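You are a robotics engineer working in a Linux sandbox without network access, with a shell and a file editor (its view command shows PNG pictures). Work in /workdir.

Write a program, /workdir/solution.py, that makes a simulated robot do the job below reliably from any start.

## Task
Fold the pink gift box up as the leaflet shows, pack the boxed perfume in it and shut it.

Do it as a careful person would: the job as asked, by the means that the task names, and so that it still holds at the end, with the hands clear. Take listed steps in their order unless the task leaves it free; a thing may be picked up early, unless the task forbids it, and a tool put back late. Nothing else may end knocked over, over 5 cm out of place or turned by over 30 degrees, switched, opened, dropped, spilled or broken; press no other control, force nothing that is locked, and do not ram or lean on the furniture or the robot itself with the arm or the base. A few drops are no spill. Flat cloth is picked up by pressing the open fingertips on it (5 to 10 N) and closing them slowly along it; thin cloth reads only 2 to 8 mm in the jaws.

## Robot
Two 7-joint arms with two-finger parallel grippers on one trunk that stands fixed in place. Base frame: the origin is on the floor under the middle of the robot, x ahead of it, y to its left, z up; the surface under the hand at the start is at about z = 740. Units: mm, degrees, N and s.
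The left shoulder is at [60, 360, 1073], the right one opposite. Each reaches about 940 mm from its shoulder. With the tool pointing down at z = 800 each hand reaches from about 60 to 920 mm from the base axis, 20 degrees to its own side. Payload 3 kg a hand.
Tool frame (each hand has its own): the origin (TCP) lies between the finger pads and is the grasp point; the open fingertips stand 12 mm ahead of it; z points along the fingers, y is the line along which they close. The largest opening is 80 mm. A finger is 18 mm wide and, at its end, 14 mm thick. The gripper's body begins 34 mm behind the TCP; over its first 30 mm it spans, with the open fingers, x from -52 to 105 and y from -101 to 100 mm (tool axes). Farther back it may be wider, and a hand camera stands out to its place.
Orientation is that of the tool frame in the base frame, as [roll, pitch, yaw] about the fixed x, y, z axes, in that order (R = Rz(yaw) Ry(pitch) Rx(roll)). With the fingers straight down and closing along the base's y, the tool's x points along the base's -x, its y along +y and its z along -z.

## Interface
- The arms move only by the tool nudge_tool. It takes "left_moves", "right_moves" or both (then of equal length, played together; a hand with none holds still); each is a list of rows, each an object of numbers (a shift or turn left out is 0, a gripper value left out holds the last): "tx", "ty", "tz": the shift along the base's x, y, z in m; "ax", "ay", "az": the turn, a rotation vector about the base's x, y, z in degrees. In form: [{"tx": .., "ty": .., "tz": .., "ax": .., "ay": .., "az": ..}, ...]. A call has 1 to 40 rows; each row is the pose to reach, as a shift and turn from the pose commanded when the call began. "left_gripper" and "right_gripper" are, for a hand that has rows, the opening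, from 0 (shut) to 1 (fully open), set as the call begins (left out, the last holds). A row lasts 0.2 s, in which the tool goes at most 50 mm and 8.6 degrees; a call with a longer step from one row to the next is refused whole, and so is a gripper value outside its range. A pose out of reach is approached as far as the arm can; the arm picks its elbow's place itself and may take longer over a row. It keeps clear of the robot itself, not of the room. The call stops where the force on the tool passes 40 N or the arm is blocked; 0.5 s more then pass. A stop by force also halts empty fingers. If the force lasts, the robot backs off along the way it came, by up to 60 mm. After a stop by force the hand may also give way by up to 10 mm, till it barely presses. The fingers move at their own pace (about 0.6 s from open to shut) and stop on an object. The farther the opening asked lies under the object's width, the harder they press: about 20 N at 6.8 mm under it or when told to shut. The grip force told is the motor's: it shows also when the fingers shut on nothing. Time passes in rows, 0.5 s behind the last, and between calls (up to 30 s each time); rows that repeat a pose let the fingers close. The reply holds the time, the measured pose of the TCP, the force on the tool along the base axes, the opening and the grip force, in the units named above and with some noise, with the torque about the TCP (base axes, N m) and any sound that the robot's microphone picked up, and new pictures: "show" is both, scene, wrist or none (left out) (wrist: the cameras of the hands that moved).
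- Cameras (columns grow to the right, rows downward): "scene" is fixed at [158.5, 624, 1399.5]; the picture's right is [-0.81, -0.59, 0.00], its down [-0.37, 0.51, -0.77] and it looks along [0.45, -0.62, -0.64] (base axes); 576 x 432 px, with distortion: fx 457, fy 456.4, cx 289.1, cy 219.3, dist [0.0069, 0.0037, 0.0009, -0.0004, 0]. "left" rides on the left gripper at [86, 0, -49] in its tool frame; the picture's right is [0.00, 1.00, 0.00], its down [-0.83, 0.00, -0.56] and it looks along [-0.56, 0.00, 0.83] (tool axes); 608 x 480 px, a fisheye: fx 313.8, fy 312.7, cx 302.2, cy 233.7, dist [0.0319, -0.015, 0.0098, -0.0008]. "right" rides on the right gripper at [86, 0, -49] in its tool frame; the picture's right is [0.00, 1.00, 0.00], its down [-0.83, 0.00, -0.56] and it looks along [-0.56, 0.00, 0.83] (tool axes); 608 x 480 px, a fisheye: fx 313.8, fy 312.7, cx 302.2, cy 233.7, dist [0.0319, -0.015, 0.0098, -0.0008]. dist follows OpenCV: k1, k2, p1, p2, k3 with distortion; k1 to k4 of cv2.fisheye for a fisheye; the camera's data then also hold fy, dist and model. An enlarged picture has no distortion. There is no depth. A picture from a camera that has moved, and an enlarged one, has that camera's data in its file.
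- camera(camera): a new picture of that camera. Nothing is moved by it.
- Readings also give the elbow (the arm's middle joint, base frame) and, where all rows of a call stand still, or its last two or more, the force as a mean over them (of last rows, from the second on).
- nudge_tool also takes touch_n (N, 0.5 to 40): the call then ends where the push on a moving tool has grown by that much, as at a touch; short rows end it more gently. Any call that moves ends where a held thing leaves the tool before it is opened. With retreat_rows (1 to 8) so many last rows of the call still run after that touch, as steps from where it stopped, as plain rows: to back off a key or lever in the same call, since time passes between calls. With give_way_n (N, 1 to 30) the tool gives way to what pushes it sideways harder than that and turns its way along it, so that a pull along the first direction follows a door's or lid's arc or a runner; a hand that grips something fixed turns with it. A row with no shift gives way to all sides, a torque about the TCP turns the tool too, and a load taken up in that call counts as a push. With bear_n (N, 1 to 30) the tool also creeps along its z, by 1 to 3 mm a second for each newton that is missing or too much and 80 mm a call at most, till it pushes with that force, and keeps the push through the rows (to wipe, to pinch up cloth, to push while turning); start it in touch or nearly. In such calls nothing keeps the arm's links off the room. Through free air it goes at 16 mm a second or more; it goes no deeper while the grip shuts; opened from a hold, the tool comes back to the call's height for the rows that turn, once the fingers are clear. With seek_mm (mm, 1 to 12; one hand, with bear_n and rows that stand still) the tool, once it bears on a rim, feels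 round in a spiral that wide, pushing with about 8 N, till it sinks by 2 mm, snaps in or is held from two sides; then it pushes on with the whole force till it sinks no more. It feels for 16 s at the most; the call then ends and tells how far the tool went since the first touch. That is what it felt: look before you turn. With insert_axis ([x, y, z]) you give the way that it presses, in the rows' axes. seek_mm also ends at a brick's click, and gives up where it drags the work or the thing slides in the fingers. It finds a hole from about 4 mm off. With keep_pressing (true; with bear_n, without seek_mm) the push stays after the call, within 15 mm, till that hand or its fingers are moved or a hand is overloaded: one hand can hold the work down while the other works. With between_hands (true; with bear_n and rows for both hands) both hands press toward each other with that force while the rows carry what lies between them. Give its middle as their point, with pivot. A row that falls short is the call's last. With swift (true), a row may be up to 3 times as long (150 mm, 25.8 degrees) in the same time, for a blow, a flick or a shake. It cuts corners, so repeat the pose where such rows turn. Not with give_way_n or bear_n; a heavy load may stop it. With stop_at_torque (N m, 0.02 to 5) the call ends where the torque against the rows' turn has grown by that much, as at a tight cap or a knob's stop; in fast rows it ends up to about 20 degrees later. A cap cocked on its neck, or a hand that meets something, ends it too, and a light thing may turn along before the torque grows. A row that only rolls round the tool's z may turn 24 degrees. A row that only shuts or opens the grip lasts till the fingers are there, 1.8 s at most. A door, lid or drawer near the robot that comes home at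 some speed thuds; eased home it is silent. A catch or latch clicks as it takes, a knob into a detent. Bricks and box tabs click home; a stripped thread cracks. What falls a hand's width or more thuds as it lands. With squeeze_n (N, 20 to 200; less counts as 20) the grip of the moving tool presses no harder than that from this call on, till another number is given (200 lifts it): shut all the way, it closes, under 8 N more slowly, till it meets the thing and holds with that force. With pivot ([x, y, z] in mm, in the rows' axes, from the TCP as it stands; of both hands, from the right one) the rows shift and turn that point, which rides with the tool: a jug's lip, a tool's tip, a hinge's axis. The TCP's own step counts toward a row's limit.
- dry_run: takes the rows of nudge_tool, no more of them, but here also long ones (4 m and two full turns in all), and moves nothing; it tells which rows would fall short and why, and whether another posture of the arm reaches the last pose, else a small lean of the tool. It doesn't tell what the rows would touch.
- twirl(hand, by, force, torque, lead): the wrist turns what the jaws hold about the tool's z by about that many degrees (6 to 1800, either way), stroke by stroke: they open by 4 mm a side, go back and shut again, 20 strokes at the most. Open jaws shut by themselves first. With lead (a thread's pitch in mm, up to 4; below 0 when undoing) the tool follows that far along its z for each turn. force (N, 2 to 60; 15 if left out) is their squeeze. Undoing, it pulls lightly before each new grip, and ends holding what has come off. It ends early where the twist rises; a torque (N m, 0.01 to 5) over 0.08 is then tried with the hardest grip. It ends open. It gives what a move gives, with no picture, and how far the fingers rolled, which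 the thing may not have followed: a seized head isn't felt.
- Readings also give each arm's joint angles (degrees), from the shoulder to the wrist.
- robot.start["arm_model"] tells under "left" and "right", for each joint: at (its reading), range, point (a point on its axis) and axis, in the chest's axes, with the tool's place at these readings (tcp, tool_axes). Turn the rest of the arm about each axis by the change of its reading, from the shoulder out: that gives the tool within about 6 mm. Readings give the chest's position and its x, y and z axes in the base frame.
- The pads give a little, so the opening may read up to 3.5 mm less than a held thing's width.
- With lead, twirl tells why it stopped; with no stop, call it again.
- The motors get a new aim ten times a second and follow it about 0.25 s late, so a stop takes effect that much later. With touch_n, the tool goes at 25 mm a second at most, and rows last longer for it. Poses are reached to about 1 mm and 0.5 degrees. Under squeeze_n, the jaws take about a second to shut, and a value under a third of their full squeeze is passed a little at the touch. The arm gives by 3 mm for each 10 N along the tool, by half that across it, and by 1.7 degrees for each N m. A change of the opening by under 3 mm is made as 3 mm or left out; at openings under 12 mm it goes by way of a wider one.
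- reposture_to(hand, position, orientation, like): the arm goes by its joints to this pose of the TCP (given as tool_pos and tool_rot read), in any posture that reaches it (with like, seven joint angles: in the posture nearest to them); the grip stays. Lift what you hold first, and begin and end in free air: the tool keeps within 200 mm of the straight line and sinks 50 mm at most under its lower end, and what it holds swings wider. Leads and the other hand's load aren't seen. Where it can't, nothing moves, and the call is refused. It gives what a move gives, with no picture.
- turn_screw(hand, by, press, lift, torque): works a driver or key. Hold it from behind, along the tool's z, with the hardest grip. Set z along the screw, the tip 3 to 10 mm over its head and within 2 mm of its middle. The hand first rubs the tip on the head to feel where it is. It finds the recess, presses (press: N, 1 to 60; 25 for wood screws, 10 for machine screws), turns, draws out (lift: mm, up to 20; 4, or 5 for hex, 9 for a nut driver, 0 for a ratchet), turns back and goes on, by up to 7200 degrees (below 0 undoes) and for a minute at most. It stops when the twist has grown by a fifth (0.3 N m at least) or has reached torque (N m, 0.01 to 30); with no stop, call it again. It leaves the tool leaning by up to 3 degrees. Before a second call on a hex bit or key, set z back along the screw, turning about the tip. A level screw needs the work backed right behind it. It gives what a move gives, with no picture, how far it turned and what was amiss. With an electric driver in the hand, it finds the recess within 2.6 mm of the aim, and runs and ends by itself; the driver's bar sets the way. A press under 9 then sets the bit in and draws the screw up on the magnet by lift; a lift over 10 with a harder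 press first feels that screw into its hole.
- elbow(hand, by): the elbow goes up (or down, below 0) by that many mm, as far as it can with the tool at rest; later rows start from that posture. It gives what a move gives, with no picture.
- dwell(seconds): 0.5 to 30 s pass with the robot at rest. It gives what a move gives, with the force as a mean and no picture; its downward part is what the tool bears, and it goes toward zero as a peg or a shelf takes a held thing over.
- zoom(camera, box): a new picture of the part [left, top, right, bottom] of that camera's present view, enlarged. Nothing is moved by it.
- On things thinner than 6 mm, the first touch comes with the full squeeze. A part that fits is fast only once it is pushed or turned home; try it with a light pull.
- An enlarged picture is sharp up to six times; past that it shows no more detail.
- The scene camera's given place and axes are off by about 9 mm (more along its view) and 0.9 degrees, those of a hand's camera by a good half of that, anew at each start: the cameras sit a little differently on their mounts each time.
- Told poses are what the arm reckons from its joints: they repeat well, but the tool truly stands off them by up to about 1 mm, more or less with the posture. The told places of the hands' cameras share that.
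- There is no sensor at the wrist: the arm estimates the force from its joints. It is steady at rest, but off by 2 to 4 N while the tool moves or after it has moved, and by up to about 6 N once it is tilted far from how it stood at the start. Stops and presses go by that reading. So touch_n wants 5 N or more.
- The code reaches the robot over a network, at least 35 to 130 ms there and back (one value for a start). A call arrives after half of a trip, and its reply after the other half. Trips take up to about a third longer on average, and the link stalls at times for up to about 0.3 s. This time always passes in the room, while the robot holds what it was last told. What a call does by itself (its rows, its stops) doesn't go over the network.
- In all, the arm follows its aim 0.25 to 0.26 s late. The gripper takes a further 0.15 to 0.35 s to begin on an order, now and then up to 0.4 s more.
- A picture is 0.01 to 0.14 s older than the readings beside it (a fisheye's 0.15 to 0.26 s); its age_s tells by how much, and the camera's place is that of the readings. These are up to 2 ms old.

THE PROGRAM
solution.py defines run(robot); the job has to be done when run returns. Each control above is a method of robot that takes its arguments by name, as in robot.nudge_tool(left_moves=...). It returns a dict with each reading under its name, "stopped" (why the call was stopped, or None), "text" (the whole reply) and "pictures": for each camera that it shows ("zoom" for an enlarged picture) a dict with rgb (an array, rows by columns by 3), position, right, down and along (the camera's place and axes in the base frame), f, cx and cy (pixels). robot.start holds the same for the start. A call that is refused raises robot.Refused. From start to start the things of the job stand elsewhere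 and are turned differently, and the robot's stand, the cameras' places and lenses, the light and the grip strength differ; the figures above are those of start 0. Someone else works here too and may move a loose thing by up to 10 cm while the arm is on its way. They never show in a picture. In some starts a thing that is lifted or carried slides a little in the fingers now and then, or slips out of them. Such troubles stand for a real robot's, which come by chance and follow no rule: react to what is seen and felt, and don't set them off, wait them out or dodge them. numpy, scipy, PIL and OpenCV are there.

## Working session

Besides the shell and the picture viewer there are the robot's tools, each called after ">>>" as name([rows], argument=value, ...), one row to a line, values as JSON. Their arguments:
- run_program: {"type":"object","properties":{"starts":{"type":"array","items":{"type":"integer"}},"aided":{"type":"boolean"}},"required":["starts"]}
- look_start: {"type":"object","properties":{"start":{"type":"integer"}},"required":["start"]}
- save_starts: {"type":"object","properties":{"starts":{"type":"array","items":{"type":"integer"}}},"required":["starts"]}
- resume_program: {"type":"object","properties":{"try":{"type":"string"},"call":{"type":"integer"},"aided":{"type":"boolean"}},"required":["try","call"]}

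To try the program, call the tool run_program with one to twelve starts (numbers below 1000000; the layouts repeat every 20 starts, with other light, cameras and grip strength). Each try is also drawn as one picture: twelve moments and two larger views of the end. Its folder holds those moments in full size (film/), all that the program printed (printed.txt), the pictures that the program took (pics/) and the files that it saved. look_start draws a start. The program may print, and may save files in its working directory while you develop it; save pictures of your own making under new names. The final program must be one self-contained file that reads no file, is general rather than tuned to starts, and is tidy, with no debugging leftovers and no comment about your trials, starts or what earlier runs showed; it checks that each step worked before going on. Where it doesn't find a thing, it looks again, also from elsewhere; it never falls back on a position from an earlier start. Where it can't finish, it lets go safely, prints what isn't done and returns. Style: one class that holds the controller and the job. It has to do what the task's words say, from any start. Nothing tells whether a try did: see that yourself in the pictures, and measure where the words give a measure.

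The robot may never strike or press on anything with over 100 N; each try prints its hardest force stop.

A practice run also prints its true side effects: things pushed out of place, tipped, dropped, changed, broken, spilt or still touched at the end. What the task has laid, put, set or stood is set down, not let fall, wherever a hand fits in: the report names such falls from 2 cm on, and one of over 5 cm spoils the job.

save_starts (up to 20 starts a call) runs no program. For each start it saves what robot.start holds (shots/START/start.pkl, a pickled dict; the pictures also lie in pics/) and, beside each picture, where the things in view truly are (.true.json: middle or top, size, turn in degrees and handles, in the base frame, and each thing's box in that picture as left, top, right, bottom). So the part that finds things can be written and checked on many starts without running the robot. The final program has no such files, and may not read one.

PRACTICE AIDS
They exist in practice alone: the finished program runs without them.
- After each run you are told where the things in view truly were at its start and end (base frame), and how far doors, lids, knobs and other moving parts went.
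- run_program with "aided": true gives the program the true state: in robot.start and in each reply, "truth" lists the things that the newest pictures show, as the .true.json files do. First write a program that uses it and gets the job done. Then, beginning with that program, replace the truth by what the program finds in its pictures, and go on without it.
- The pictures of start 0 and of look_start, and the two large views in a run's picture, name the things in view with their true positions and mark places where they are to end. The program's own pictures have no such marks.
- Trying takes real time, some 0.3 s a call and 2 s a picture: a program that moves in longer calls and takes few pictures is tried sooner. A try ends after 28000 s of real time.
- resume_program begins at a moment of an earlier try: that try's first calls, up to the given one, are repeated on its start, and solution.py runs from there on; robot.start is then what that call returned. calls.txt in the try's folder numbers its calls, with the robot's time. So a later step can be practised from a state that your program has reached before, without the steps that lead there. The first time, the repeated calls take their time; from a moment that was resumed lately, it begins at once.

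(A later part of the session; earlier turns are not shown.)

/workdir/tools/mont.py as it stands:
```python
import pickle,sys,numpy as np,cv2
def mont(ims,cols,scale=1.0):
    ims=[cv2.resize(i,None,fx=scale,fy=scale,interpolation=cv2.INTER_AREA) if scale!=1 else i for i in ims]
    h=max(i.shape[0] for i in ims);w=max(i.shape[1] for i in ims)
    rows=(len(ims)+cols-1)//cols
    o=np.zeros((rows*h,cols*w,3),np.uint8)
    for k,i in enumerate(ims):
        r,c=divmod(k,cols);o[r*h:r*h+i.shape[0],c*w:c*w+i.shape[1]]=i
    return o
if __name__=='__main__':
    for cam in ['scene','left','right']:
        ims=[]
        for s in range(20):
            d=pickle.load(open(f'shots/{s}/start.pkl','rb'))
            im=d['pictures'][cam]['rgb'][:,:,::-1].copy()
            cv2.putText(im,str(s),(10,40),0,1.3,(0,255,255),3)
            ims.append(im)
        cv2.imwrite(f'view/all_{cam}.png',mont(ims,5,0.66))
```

>>> run_program(starts=[16], aided=true)

```text
start 16: the program ran to its end; ended at 1 s after 6 calls; force stops 0; side effects: none; picture: runs/002_start16/film.png
truly, at the start (base frame, mm): pink gift box middle [496.0, 251.0, 741.0], turned -138.0 degrees; boxed perfume middle [490.0, -116.0, 756.0], turned 56.0 degrees; pink gift box inside top [499.0, 248.0, 743.0], turned -138.0 degrees; pink gift box right lid wing middle [535.0, 63.0, 741.0], turned to 0.0 degrees (shut 90.0, open 0.0); pink gift box right back ear middle [471.0, 118.0, 741.0], turned to 0.0 degrees (shut 90.0, open 0.0); pink gift box left front ear middle [521.0, 385.0, 741.0], turned to -0.0 degrees (shut 90.0, open 0.0); pink gift box front wall middle [440.0, 312.0, 741.0], turned to 0.0 degrees (shut 90.0, open 0.0); pink gift box tuck flap middle [659.0, 72.0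, 741.0], turned to -0.0 degrees (shut 90.0, open 0.0); pink gift box right inner wall middle [362.0, 129.0, 741.0], turned to 0.0 degrees (shut 90.0, open 0.0); pink gift box lid middle [607.0, 129.0, 741.0], turned to -0.0 degrees (shut 90.0, open 0.0); pink gift box right wall top middle [385.0, 150.0, 741.0], turned to 0.0 degrees (shut 90.0, open 0.0); pink gift box right outer wall middle [409.0, 172.0, 741.0], turned to -0.0 degrees (shut 90.0, open 0.0); pink gift box left outer wall middle [583.0, 330.0, 741.0], turned to -0.0 degrees (shut 90.0, open 0.0); pink gift box left wall top middle [607.0, 352.0, 741.0], turned to 0.0 degrees (shut 90.0, open 0.0); pink gift box left inner wall middle [630.0, 373.0, 741.0], turned to 0.0 degrees (shut 90.0, open 0.0); pink gift box back wall middle [552.0, 190.0, 741.0], turned to -0.0 degrees (shut 90.0, open 0.0)
truly, at the end (base frame, mm): pink gift box middle [496.0, 251.0, 741.0], turned -138.0 degrees; boxed perfume middle [490.0, -116.0, 756.0], turned 56.0 degrees; pink gift box inside top [499.0, 248.0, 743.0], turned -138.0 degrees; pink gift box right lid wing middle [535.0, 63.0, 741.0], turned to 0.0 degrees (shut 90.0, open 0.0); pink gift box right back ear middle [471.0, 118.0, 741.0], turned to 0.0 degrees (shut 90.0, open 0.0); pink gift box left front ear middle [521.0, 385.0, 741.0], turned to -0.0 degrees (shut 90.0, open 0.0); pink gift box front wall middle [440.0, 312.0, 741.0], turned to 0.0 degrees (shut 90.0, open 0.0); pink gift box tuck flap middle [659.0, 72.0, 741.0], turned to -0.0 degrees (shut 90.0, open 0.0); pink gift box right inner wall middle [362.0, 129.0, 741.0], turned to 0.0 degrees (shut 90.0, open 0.0); pink gift box lid middle [607.0, 129.0, 741.0], turned to -0.0 degrees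 (shut 90.0, open 0.0); pink gift box right wall top middle [385.0, 150.0, 741.0], turned to 0.0 degrees (shut 90.0, open 0.0); pink gift box right outer wall middle [409.0, 172.0, 741.0], turned to -0.0 degrees (shut 90.0, open 0.0); pink gift box left outer wall middle [583.0, 330.0, 741.0], turned to -0.0 degrees (shut 90.0, open 0.0); pink gift box left wall top middle [607.0, 352.0, 741.0], turned to 0.0 degrees (shut 90.0, open 0.0); pink gift box left inner wall middle [630.0, 373.0, 741.0], turned to 0.0 degrees (shut 90.0, open 0.0); pink gift box back wall middle [552.0, 190.0, 741.0], turned to -0.0 degrees (shut 90.0, open 0.0)
truly, parts that move: pink gift box right lid wing turns from 90 (shut) to 0 (open) degrees: 0 at the start, 0 to 0 on the way, 0 at the end; pink gift box right back ear turns from 90 (shut) to 0 (open) degrees: 0 at the start, 0 to 0 on the way, 0 at the end; pink gift box left front ear turns from 90 (shut) to 0 (open) degrees: -0 at the start, -0 to -0 on the way, -0 at the end; pink gift box front wall turns from 90 (shut) to 0 (open) degrees: 0 at the start, 0 to 0 on the way, 0 at the end; pink gift box tuck flap turns from 90 (shut) to 0 (open) degrees: -0 at the start, -0 to -0 on the way, -0 at the end; pink gift box right inner wall turns from 90 (shut) to 0 (open) degrees: 0 at the start, 0 to 0 on the way, 0 at the end; pink gift box lid turns from 90 (shut) to 0 (open) degrees: -0 at the start, -0 to -0 on the way, -0 at the end; pink gift box right wall top turns from 90 (shut) to 0 (open) degrees: 0 at the start, 0 to 0 on the way, 0 at the end
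nk gift box right back ear', 'centre': [471.0, 118.0, 741.0], 'handles': [[455.0, 108.0, 741.0]], 'moves': 'turns', 'axis': [-0.67, 0.74, 0.0], 'pivot': [490.0, 132.0, 741.0], 'now': 0.0, 'shut_open': [90.0, 0.0]}
{'name': 'pink gift box left front ear', 'centre': [521.0, 385.0, 741.0], 'handles': [[537.0, 394.0, 741.0]], 'moves': 'turns', 'axis': [0.67, -0.74, 0.0], 'pivot': [502.0, 370.0, 741.0], 'now': -0.0, 'shut_open': [90.0, 0.0]}
{'name': 'pink gift box front wall', 'centre': [440.0, 312.0, 741.0], 'moves': 'turns', 'axis': [0.74, 0.67, 0.0], 'pivot': [460.0, 291.0, 741.0], 'now': 0.0, 'shut_open': [90.0, 0.0]}
{'name': 'pink gift box tuck flap', 'centre': [659.0, 72.0, 741.0], 'handles': [[671.0, 59.0, 741.0]], 'moves': 'turns', 'axis': [-0.74, -0.67, 0.0], 'pivot': [642.0, 91.0, 741.0], 'now': -0.0, 'shut_open': [90.0, 0.0]}
{'name': 'pink gift box right inner wall', 'centre': [362.0, 129.0, 741.0], 'handles': [[346.0, 115.0, 741.0]], 'moves': 'turns', 'axis': [-0.67, 0.74, 0.0], 'pivot': [383.0, 148.0, 741.0], 'now': 0.0, 'shut_open': [90.0, 0.0]}
{'name': 'pink gift box lid', 'centre': [607.0, 129.0, 741.0], 'moves': 'turns', 'axis': [-0.74, -0.67, 0.0], 'pivot': [571.0, 168.0, 741.0], 'now': -0.0, 'shut_open': [90.0, 0.0]}
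{'name': 'pink gift box right wall top', 'centre': [385.0, 150.0, 741.0], 'moves': 'turns', 'axis': [-0.67, 0.74, 0.0], 'pivot': [388.0, 153.0, 741.0], 'now': 0.0, 'shut_open': [90.0, 0.0]}
{'name': 'pink gift box right outer wall', 'centre': [409.0, 172.0, 741.0], 'moves': 'turns', 'axis': [-0.67, 0.74, 0.0], 'pivot': [431.0, 192.0, 741.0], 'now': -0.0, 'shut_open': [90.0, 0.0]}
{'name': 'pink gift box left outer wall', 'centre': [583.0, 330.0, 741.0], 'moves': 'turns', 'axis': [0.67, -0.74, 0.0], 'pivot': [561.0, 311.0, 741.0], 'now': -0.0, 'shut_open': [90.0, 0.0]}
{'name': 'pink gift box left wall top', 'centre': [607.0, 352.0, 741.0], 'moves': 'turns', 'axis': [0.67, -0.74, 0.0], 'pivot': [604.0, 350.0, 741.0], 'now': 0.0, 'shut_open': [90.0, 0.0]}
{'name': 'pink gift box left inner wall', 'centre': [630.0, 373.0, 741.0], 'handles': [[646.0, 387.0, 741.0]], 'moves': 'turns', 'axis': [0.67, -0.74, 0.0], 'pivot': [609.0, 354.0, 741.0], 'now': 0.0, 'shut_open': [90.0, 0.0]}
{'name': 'pink gift box back wall', 'centre': [552.0, 190.0, 741.0], 'moves': 'turns', 'axis': [-0.74, -0.67, 0.0], 'pivot': [532.0, 211.0, 741.0], 'now': -0.0, 'shut_open': [90.0, 0.0]}
['Refused', 'start']
1.92 times; it has an f, cx and cy of its own
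```

```bash
cd /workdir; ls -R runs/002_start16; cat runs/002_start16/calls.txt; cat runs/002_start16/pics/*zoom*.json | head -c 1500; python3 -c "
import cv2,glob
for f in sorted(glob.glob('runs/002_start16/pics/*.png')): print(f,cv2.imread(f).shape)"
```

```text
runs/002_start16:
calls.txt
film
film.png
pics
printed.txt
solution.py

runs/002_start16/film:
00_0s.png
01_0s.png
02_0s.png
03_0s.png
04_0s.png
05_0s.png
06_1s.png
07_1s.png
08_1s.png
09_1s.png
10_1s.png
11_1s.png

runs/002_start16/pics:
000_left.json
000_left.png
000_right.json
000_right.png
000_scene.json
000_scene.png
001_zoom.json
001_zoom.png
002_zoom.json
002_zoom.png
003_zoom.json
003_zoom.png
004_zoom.json
004_zoom.png
005_zoom.json
005_zoom.png
006_zoom.json
006_zoom.png
1 0.1 s zoom
2 0.2 s zoom
3 0.3 s zoom
4 0.4 s zoom
5 0.5 s zoom
6 0.6 s zoom
{"position": [158.5, 152.1, 1674.8], "right": [-0.1651, -0.9863, 0.0], "down": [-0.9067, 0.1518, -0.3936], "along": [0.3882, -0.065, -0.9193], "f": 1079.1, "cx": 554.9, "cy": 423.6, "age_s": 0.075}{"position": [158.5, 152.1, 1674.8], "right": [-0.1651, -0.9863, 0.0], "down": [-0.9067, 0.1518, -0.3936], "along": [0.3882, -0.065, -0.9193], "f": 2316.1, "cx": 1191.0, "cy": 907.0, "age_s": 0.062}{"position": [158.5, 152.1, 1674.8], "right": [-0.1651, -0.9863, 0.0], "down": [-0.9067, 0.1518, -0.3936], "along": [0.3882, -0.065, -0.9193], "f": 2308.1, "cx": 695.5, "cy": 904.9, "age_s": 0.095}{"position": [158.5, 152.1, 1674.8], "right": [-0.1651, -0.9863, 0.0], "down": [-0.9067, 0.1518, -0.3936], "along": [0.3882, -0.065, -0.9193], "f": 2317.4, "cx": 1191.7, "cy": 659.3, "age_s": 0.072}{"position": [158.5, 152.1, 1674.8], "right": [-0.1651, -0.9863, 0.0], "down": [-0.9067, 0.1518, -0.3936], "along": [0.3882, -0.065, -0.9193], "f": 2308.1, "cx": 695.5, "cy": 699.0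, "age_s": 0.116}{"position": [158.5, 152.1, 1674.8], "right": [-0.1651, -0.9863, 0.0], "down": [-0.9067, 0.1518, -0.3936], "along": [0.3882, -0.065, -0.9193], "f": 1015.8, "cx": 430.9, "cy": 180.1, "age_s": 0.092}runs/002_start16/pics/000_left.png (480, 608, 3)
runs/002_start16/pics/000_right.png (480, 608, 3)
runs/002_start16/pics/000_scene.png (432, 576, 3)
runs/002_start16/pics/001_zoom.png (435, 576, 3)
runs/002_start16/pics/002_zoom.png (435, 576, 3)
runs/002_start16/pics/003_zoom.png (435, 576, 3)
runs/002_start16/pics/004_zoom.png (435, 576, 3)
runs/002_start16/pics/005_zoom.png (435, 576, 3)
runs/002_start16/pics/006_zoom.png (435, 576, 3)
```

View /workdir/runs/002_start16/film.png

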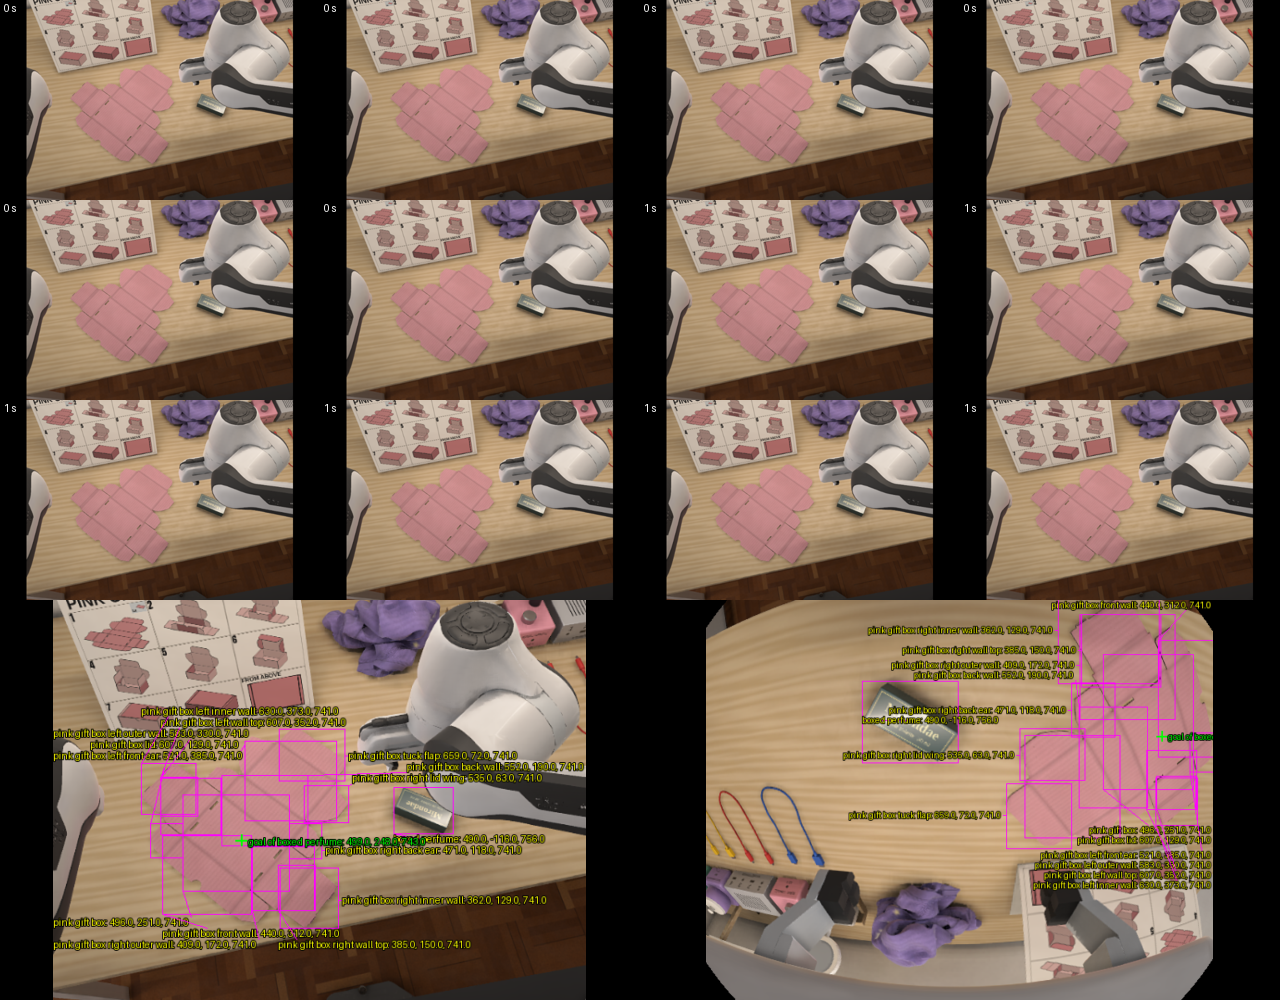

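```bash
cd /workdir; python3 -c "
import cv2,sys
sys.path.insert(0,'tools')
from mont import mont
ims=[cv2.imread(f'runs/002_start16/pics/00{i}_zoom.png') for i in (2,3,4,5)]
cv2.imwrite('view/a.png',mont(ims,2,1.4))
cv2.imwrite('view/b.png',cv2.resize(cv2.imread('runs/002_start16/pics/006_zoom.png'),None,fx=2,fy=2,interpolation=cv2.INTER_CUBIC))
"
```

```text
(no output)
```

View /workdir/view/a.png

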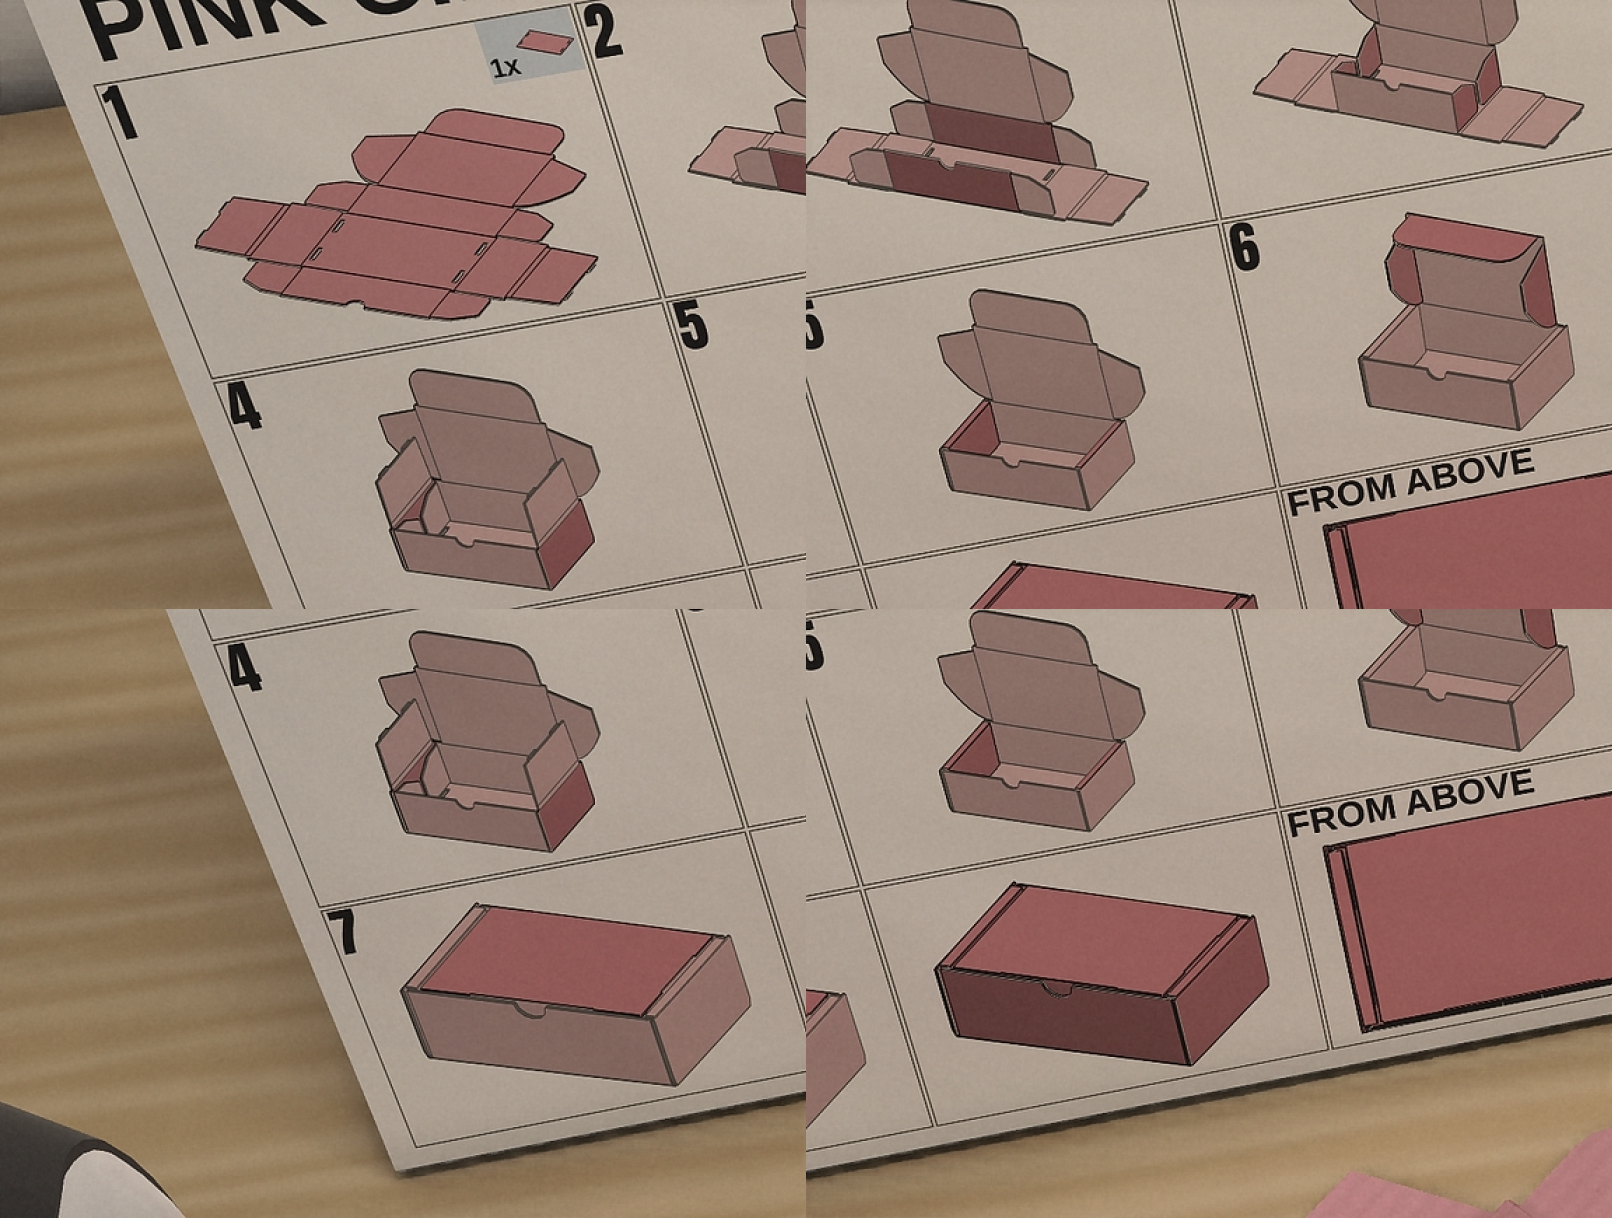

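View /workdir/view/b.png

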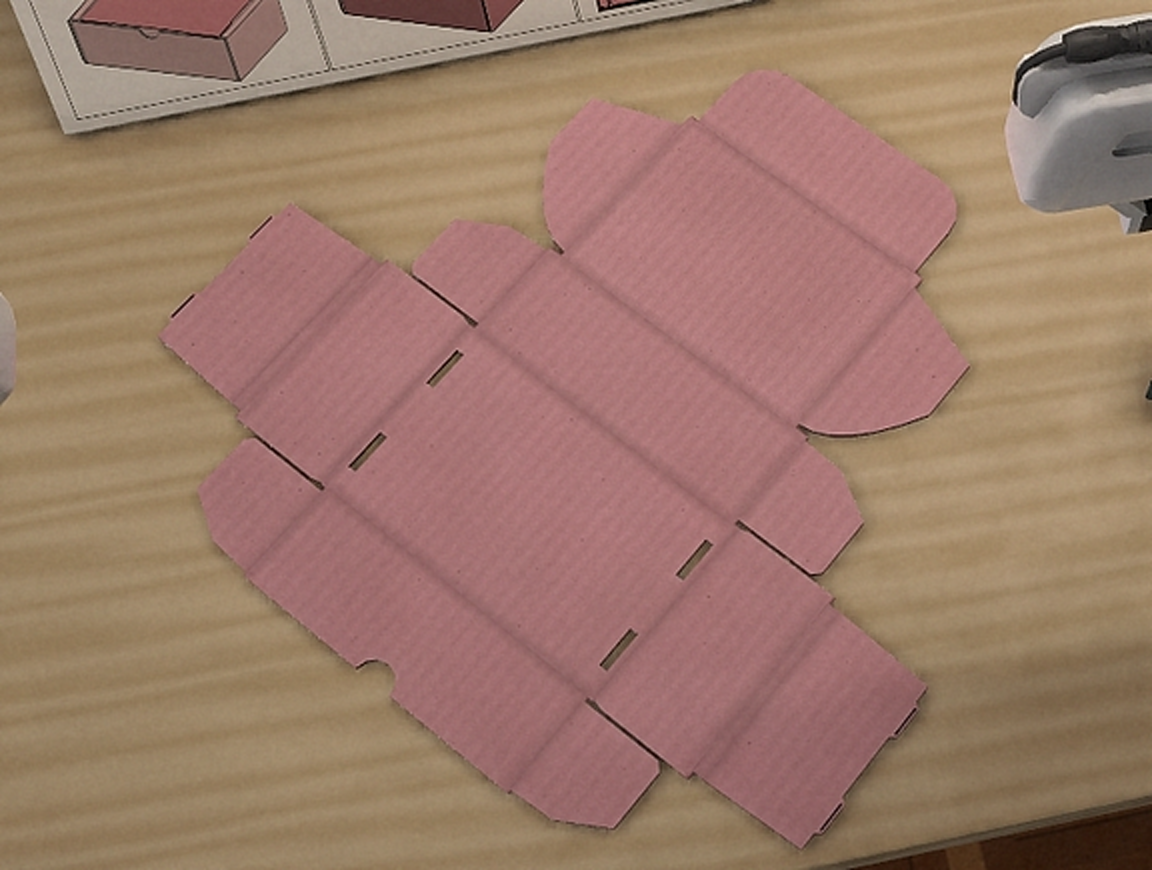

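```bash
cd /workdir; cat > tools/geom_fit.py <<'E'
import json,numpy as np,collections
acc=collections.defaultdict(list)
S={}
for s in range(20):
    T={}
    for c in ['scene','left','right']:
        for t in json.load(open(f'shots/{s}/pics/000_{c}.true.json'))['things']: T[t['name']]=t
    S[s]=T
pose={s:(np.array(T['pink gift box']['centre'][:2]),np.radians(T['pink gift box']['yaw'])) for s,T in S.items()}
def pts(T):
    o={}
    for n,t in T.items():
        if not n.startswith('pink'): continue
        for k in ('centre','pivot','top'):
            if k in t: o[n[14:]+':'+k]=np.array(t[k][:2])
        if 'handles' in t: o[n[14:]+':handle']=np.array(t['handles'][0][:2])
    return o
for it in range(5):
    acc=collections.defaultdict(list)
    for s,T in S.items():
        c,y=pose[s];R=np.array([[np.cos(y),-np.sin(y)],[np.sin(y),np.cos(y)]])
        for k,p in pts(T).items(): acc[k].append(R.T@(p-c))
    M={k:np.mean(v,0) for k,v in acc.items()}
    for s,T in S.items():
        P=pts(T);A=np.array([M[k] for k in P]);B=np.array(list(P.values()))
        a=A-A.mean(0);b=B-B.mean(0)
        y=np.arctan2((a[:,0]*b[:,1]-a[:,1]*b[:,0]).sum(),(a*b).sum())
        R=np.array([[np.cos(y),-np.sin(y)],[np.sin(y),np.cos(y)]])
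        pose[s]=(B.mean(0)-R@A.mean(0),y)
for k in sorted(M): print(k,M[k].round(2),np.std(acc[k],0).round(2),len(acc[k]))
json.dump({s:[*p[0],np.degrees(p[1])] for s,p in pose.items()},open('tools/poses.json','w'))
print({s:np.round([*p[0],np.degrees(p[1])],2).tolist() for s,p in pose.items()})
E
python3 tools/geom_fit.py
python3 - <<'E'
import pickle,numpy as np
for s in range(0,20,3):
    d=pickle.load(open(f'/workdir/shots/{s}/start.pkl','rb'))
    print(s,d['arm_model']['left']['point'][0],d['arm_model']['right']['point'][0],d['left_joint angles'],d['right_joint angles'],d['left_tool_rot'])
    for c in ('left','right','scene'):
        p=d['pictures'][c]; print('   ',c,p['rgb'].shape,p['f'],p['cx'],p['cy'],p.get('model'),p.get('dist'),p['position']-(np.array(d[c+'_tool_pos']) if c!='scene' else 0),p['along'])
E
```

```text
:centre [0.03 0.  ] [0.22 0.22] 20
back wall:centre [-0.22 83.13] [0.33 0.26] 18
back wall:pivot [-0.08 53.94] [0.27 0.29] 18
front wall:centre [  0.17 -82.73] [0.31 0.28] 11
front wall:pivot [  0.18 -53.99] [0.31 0.23] 11
inside:top [-0.12  3.88] [0.3  0.28] 20
left back ear:centre [-108.89   81.24] [0.22 0.3 ] 19
left back ear:handle [-127.09   77.27] [0.25 0.35] 19
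left back ear:pivot [-85.12  83.49] [0.32 0.22] 19
left front ear:centre [-108.43  -82.07] [0.19 0.27] 14
left front ear:handle [-126.65  -78.24] [0.33 0.21] 14
left front ear:pivot [-84.78 -84.17] [0.28 0.29] 14
left inner wall:centre [-181.7    -0.54] [0.32 0.21] 20
left inner wall:handle [-202.47   -0.5 ] [0.26 0.27] 20
left inner wall:pivot [-153.12   -0.41] [0.24 0.24] 20
left lid wing:centre [-98.47 164.7 ] [0.25 0.24] 17
left lid wing:handle [-118.45  175.66] [0.33 0.27] 17
left lid wing:pivot [-77.36 162.55] [0.33 0.25] 17
left outer wall:centre [-117.6    -0.32] [0.24 0.32] 20
left outer wall:pivot [-88.33  -0.34] [0.28 0.28] 20
left wall top:centre [-149.96   -0.44] [0.3  0.23] 20
left wall top:pivot [-146.18   -0.5 ] [0.23 0.29] 20
lid:centre [ -0.38 164.36] [0.21 0.31] 17
lid:pivot [ -0.27 111.91] [0.31 0.2 ] 17
right back ear:centre [108.31  81.71] [0.32 0.31] 15
right back ear:handle [126.69  78.  ] [0.21 0.19] 15
right back ear:pivot [84.79 83.8 ] [0.27 0.3 ] 15
right front ear:centre [108.71 -81.54] [0.22 0.35] 12
right front ear:handle [127.13 -77.67] [0.27 0.25] 12
right front ear:pivot [ 85.  -83.7] [0.37 0.33] 12
right inner wall:centre [1.8156e+02 1.8000e-01] [0.28 0.21] 15
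right inner wall:handle [202.39   0.25] [0.27 0.38] 15
right inner wall:pivot [153.04   0.2 ] [0.3  0.33] 15
right lid wing:centre [ 97.69 165.04] [0.24 0.28] 12
right lid wing:handle [117.65 176.23] [0.26 0.25] 12
right lid wing:pivot [ 76.5 162.8] [0.25 0.29] 12
right outer wall:centre [117.36   0.15] [0.23 0.29] 12
right outer wall:pivot [8.822e+01 2.000e-02] [0.3  0.25] 12
right wall top:centre [149.83   0.19] [0.23 0.32] 18
right wall top:pivot [146.4    0.21] [0.26 0.36] 18
tuck flap:centre [ -0.44 242.05] [0.18 0.33] 12
tuck flap:handle [ -0.64 259.69] [0.28 0.27] 12
tuck flap:pivot [ -0.46 216.59] [0.24 0.18] 12
{0: [532.22, 153.25, -79.64], 1: [475.74, 266.82, -88.44], 2: [395.79, 89.37, -117.77], 3: [446.95, 86.9, -54.82], 4: [484.82, 163.89, -66.91], 5: [533.69, 7.0, -115.68], 6: [367.48, 228.74, -74.18], 7: [430.94, 167.62, -133.52], 8: [445.79, 101.29, -71.93], 9: [587.33, 192.06, -87.66], 10: [516.82, 151.76, -43.65], 11: [493.23, 186.16, -82.52], 12: [471.78, 171.98, -40.89], 13: [387.1, 72.26, -86.33], 14: [426.08, 90.81, -113.07], 15: [437.84, 256.28, -54.62], 16: [496.06, 250.98, -137.79], 17: [596.99, 159.02, -85.42], 18: [427.77, 192.81, -121.78], 19: [394.21, 106.36, -118.27]}
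0 [60.0, 360.0, 0.0] [60.0, -360.0, 0.0] [6.1, -14.1, 4.6, 149.8, 1.6, 44.3, 9.4] [12.4, 7.7, 4.8, 107.3, -0.7, 65.1, 17.4] [-180.0, 0.0, 180.0]
    left (480, 608, 3) 313.8 302.2 233.7 fisheye [ 0.0319 -0.015   0.0098 -0.0008] [-86.8   0.2  49. ] [ 5.622e-01 -7.000e-04 -8.270e-01]
    right (480, 608, 3) 313.8 302.2 233.7 fisheye [ 0.0319 -0.015   0.0098 -0.0008] [-85.8  -0.6  48. ] [ 5.621e-01 -8.000e-04 -8.271e-01]
    scene (432, 576, 3) 457.0 289.1 219.3 radial [ 0.0069  0.0037  0.0009 -0.0004  0.    ] [ 158.5  624.  1399.5] [ 0.4545 -0.6242 -0.6354]
3 [60.0, 360.0, 0.0] [60.0, -360.0, 0.0] [3.7, -2.0, 5.1, 132.0, 0.2, 50.0, 8.7] [8.3, -1.6, 4.3, 134.9, 0.2, 46.8, 12.3] [180.0, 0.0, 180.0]
    left (480, 608, 3) 313.8 302.2 233.7 fisheye [ 0.0319 -0.015   0.0098 -0.0008] [-86.7   0.3  49.1] [ 0.5631  0.0013 -0.8264]
    right (480, 608, 3) 313.8 302.2 233.7 fisheye [ 0.0319 -0.015   0.0098 -0.0008] [-85.8  -0.9  48.2] [ 0.5617  0.0012 -0.8273]
    scene (432, 576, 3) 581.5 289.1 219.3 radial [ 0.0069  0.0037  0.0009 -0.0004  0.    ] [  99.6 -567.9 1325. ] [ 0.4239  0.7215 -0.5475]
6 [60.0, 360.0, 0.0] [60.0, -360.0, 0.0] [-16.1, -12.0, 1.4, 140.0, 0.4, 51.9, -15.1] [32.7, -1.1, 3.7, 126.3, 0.1, 54.9, 36.4] [-180.0, 0.0, 179.8]
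    left (480, 608, 3) 313.8 302.2 233.7 fisheye [ 0.0319 -0.015   0.0098 -0.0008] [-86.7   0.6  49.3] [ 0.5622 -0.0021 -0.827 ]
    right (480, 608, 3) 313.8 302.2 233.7 fisheye [ 0.0319 -0.015   0.0098 -0.0008] [-85.9  -0.8  48.3] [ 5.614e-01 -8.000e-04 -8.276e-01]
    scene (432, 576, 3) 581.5 289.1 219.3 radial [ 0.0069  0.0037  0.0009 -0.0004  0.    ] [ -89.6  979.1 1561.4] [ 0.4697 -0.6458 -0.602 ]
9 [60.0, 360.0, 0.0] [60.0, -360.0, 0.0] [-1.8, -3.2, -0.2, 126.0, 0.0, 57.2, -1.9] [15.1, 0.1, 4.2, 126.6, 0.0, 53.3, 19.3] [180.0, 0.0, -180.0]
    left (480, 608, 3) 313.8 302.2 233.7 fisheye [ 0.0319 -0.015   0.0098 -0.0008] [-86.8   0.4  49. ] [ 5.613e-01  7.000e-04 -8.276e-01]
    right (480, 608, 3) 313.8 302.2 233.7 fisheye [ 0.0319 -0.015   0.0098 -0.0008] [-85.6  -0.7  48.2] [ 5.606e-01  4.000e-04 -8.281e-01]
    scene (432, 576, 3) 496.6 289.1 219.3 radial [ 0.0069  0.0037  0.0009 -0.0004  0.    ] [ 580.2  784.4 1361.3] [ 0.0468 -0.7599 -0.6483]
12 [60.0, 360.0, 0.0] [60.0, -360.0, 0.0] [1.5, -14.9, 4.8, 134.6, 1.4, 60.3, 5.4] [17.6, -6.1, 5.4, 132.8, 0.7, 53.3, 22.5] [-180.0, 0.0, -180.0]
    left (480, 608, 3) 313.8 302.2 233.7 fisheye [ 0.0319 -0.015   0.0098 -0.0008] [-86.9   0.3  49.3] [ 5.614e-01  2.000e-04 -8.275e-01]
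    right (480, 608, 3) 313.8 302.2 233.7 fisheye [ 0.0319 -0.015   0.0098 -0.0008] [-85.8  -0.6  48.2] [ 5.620e-01  4.000e-04 -8.272e-01]
    scene (432, 576, 3) 581.5 289.1 219.3 radial [ 0.0069  0.0037  0.0009 -0.0004  0.    ] [ 162.2  987.8 1604.9] [ 0.3178 -0.7003 -0.6392]
15 [60.0, 360.0, 0.0] [60.0, -360.0, 0.0] [2.6, -41.2, 0.3, 158.3, 0.2, 62.9, 2.6] [25.7, 23.1, 4.9, 96.5, -2.2, 60.5, 31.3] [-180.0, -0.1, 179.9]
    left (480, 608, 3) 313.8 302.2 233.7 fisheye [ 0.0319 -0.015   0.0098 -0.0008] [-86.7   0.5  48.9] [ 0.5611  0.     -0.8277]
    right (480, 608, 3) 313.8 302.2 233.7 fisheye [ 0.0319 -0.015   0.0098 -0.0008] [-85.7  -0.7  48.1] [ 5.620e-01  6.000e-04 -8.272e-01]
    scene (432, 576, 3) 581.5 289.1 219.3 radial [ 0.0069  0.0037  0.0009 -0.0004  0.    ] [-348.3 1128.4 1871.4] [ 0.5331 -0.566  -0.6288]
18 [60.0, 360.0, 0.0] [60.0, -360.0, 0.0] [-2.6, -20.3, 3.7, 151.4, 1.7, 48.9, -0.3] [31.7, 1.2, 5.1, 127.6, -0.2, 51.2, 36.8] [180.0, 0.0, 179.9]
    left (480, 608, 3) 313.8 302.2 233.7 fisheye [ 0.0319 -0.015   0.0098 -0.0008] [-86.8   0.4  49.5] [ 0.5619 -0.001  -0.8273]
    right (480, 608, 3) 313.8 302.2 233.7 fisheye [ 0.0319 -0.015   0.0098 -0.0008] [-86.   -1.   48.6] [ 0.5622 -0.     -0.827 ]
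    scene (432, 576, 3) 572.5 289.1 219.3 radial [ 0.0069  0.0037  0.0009 -0.0004  0.    ] [ 333.1 -532.  1408.8] [ 0.1418  0.7253 -0.6737]
```

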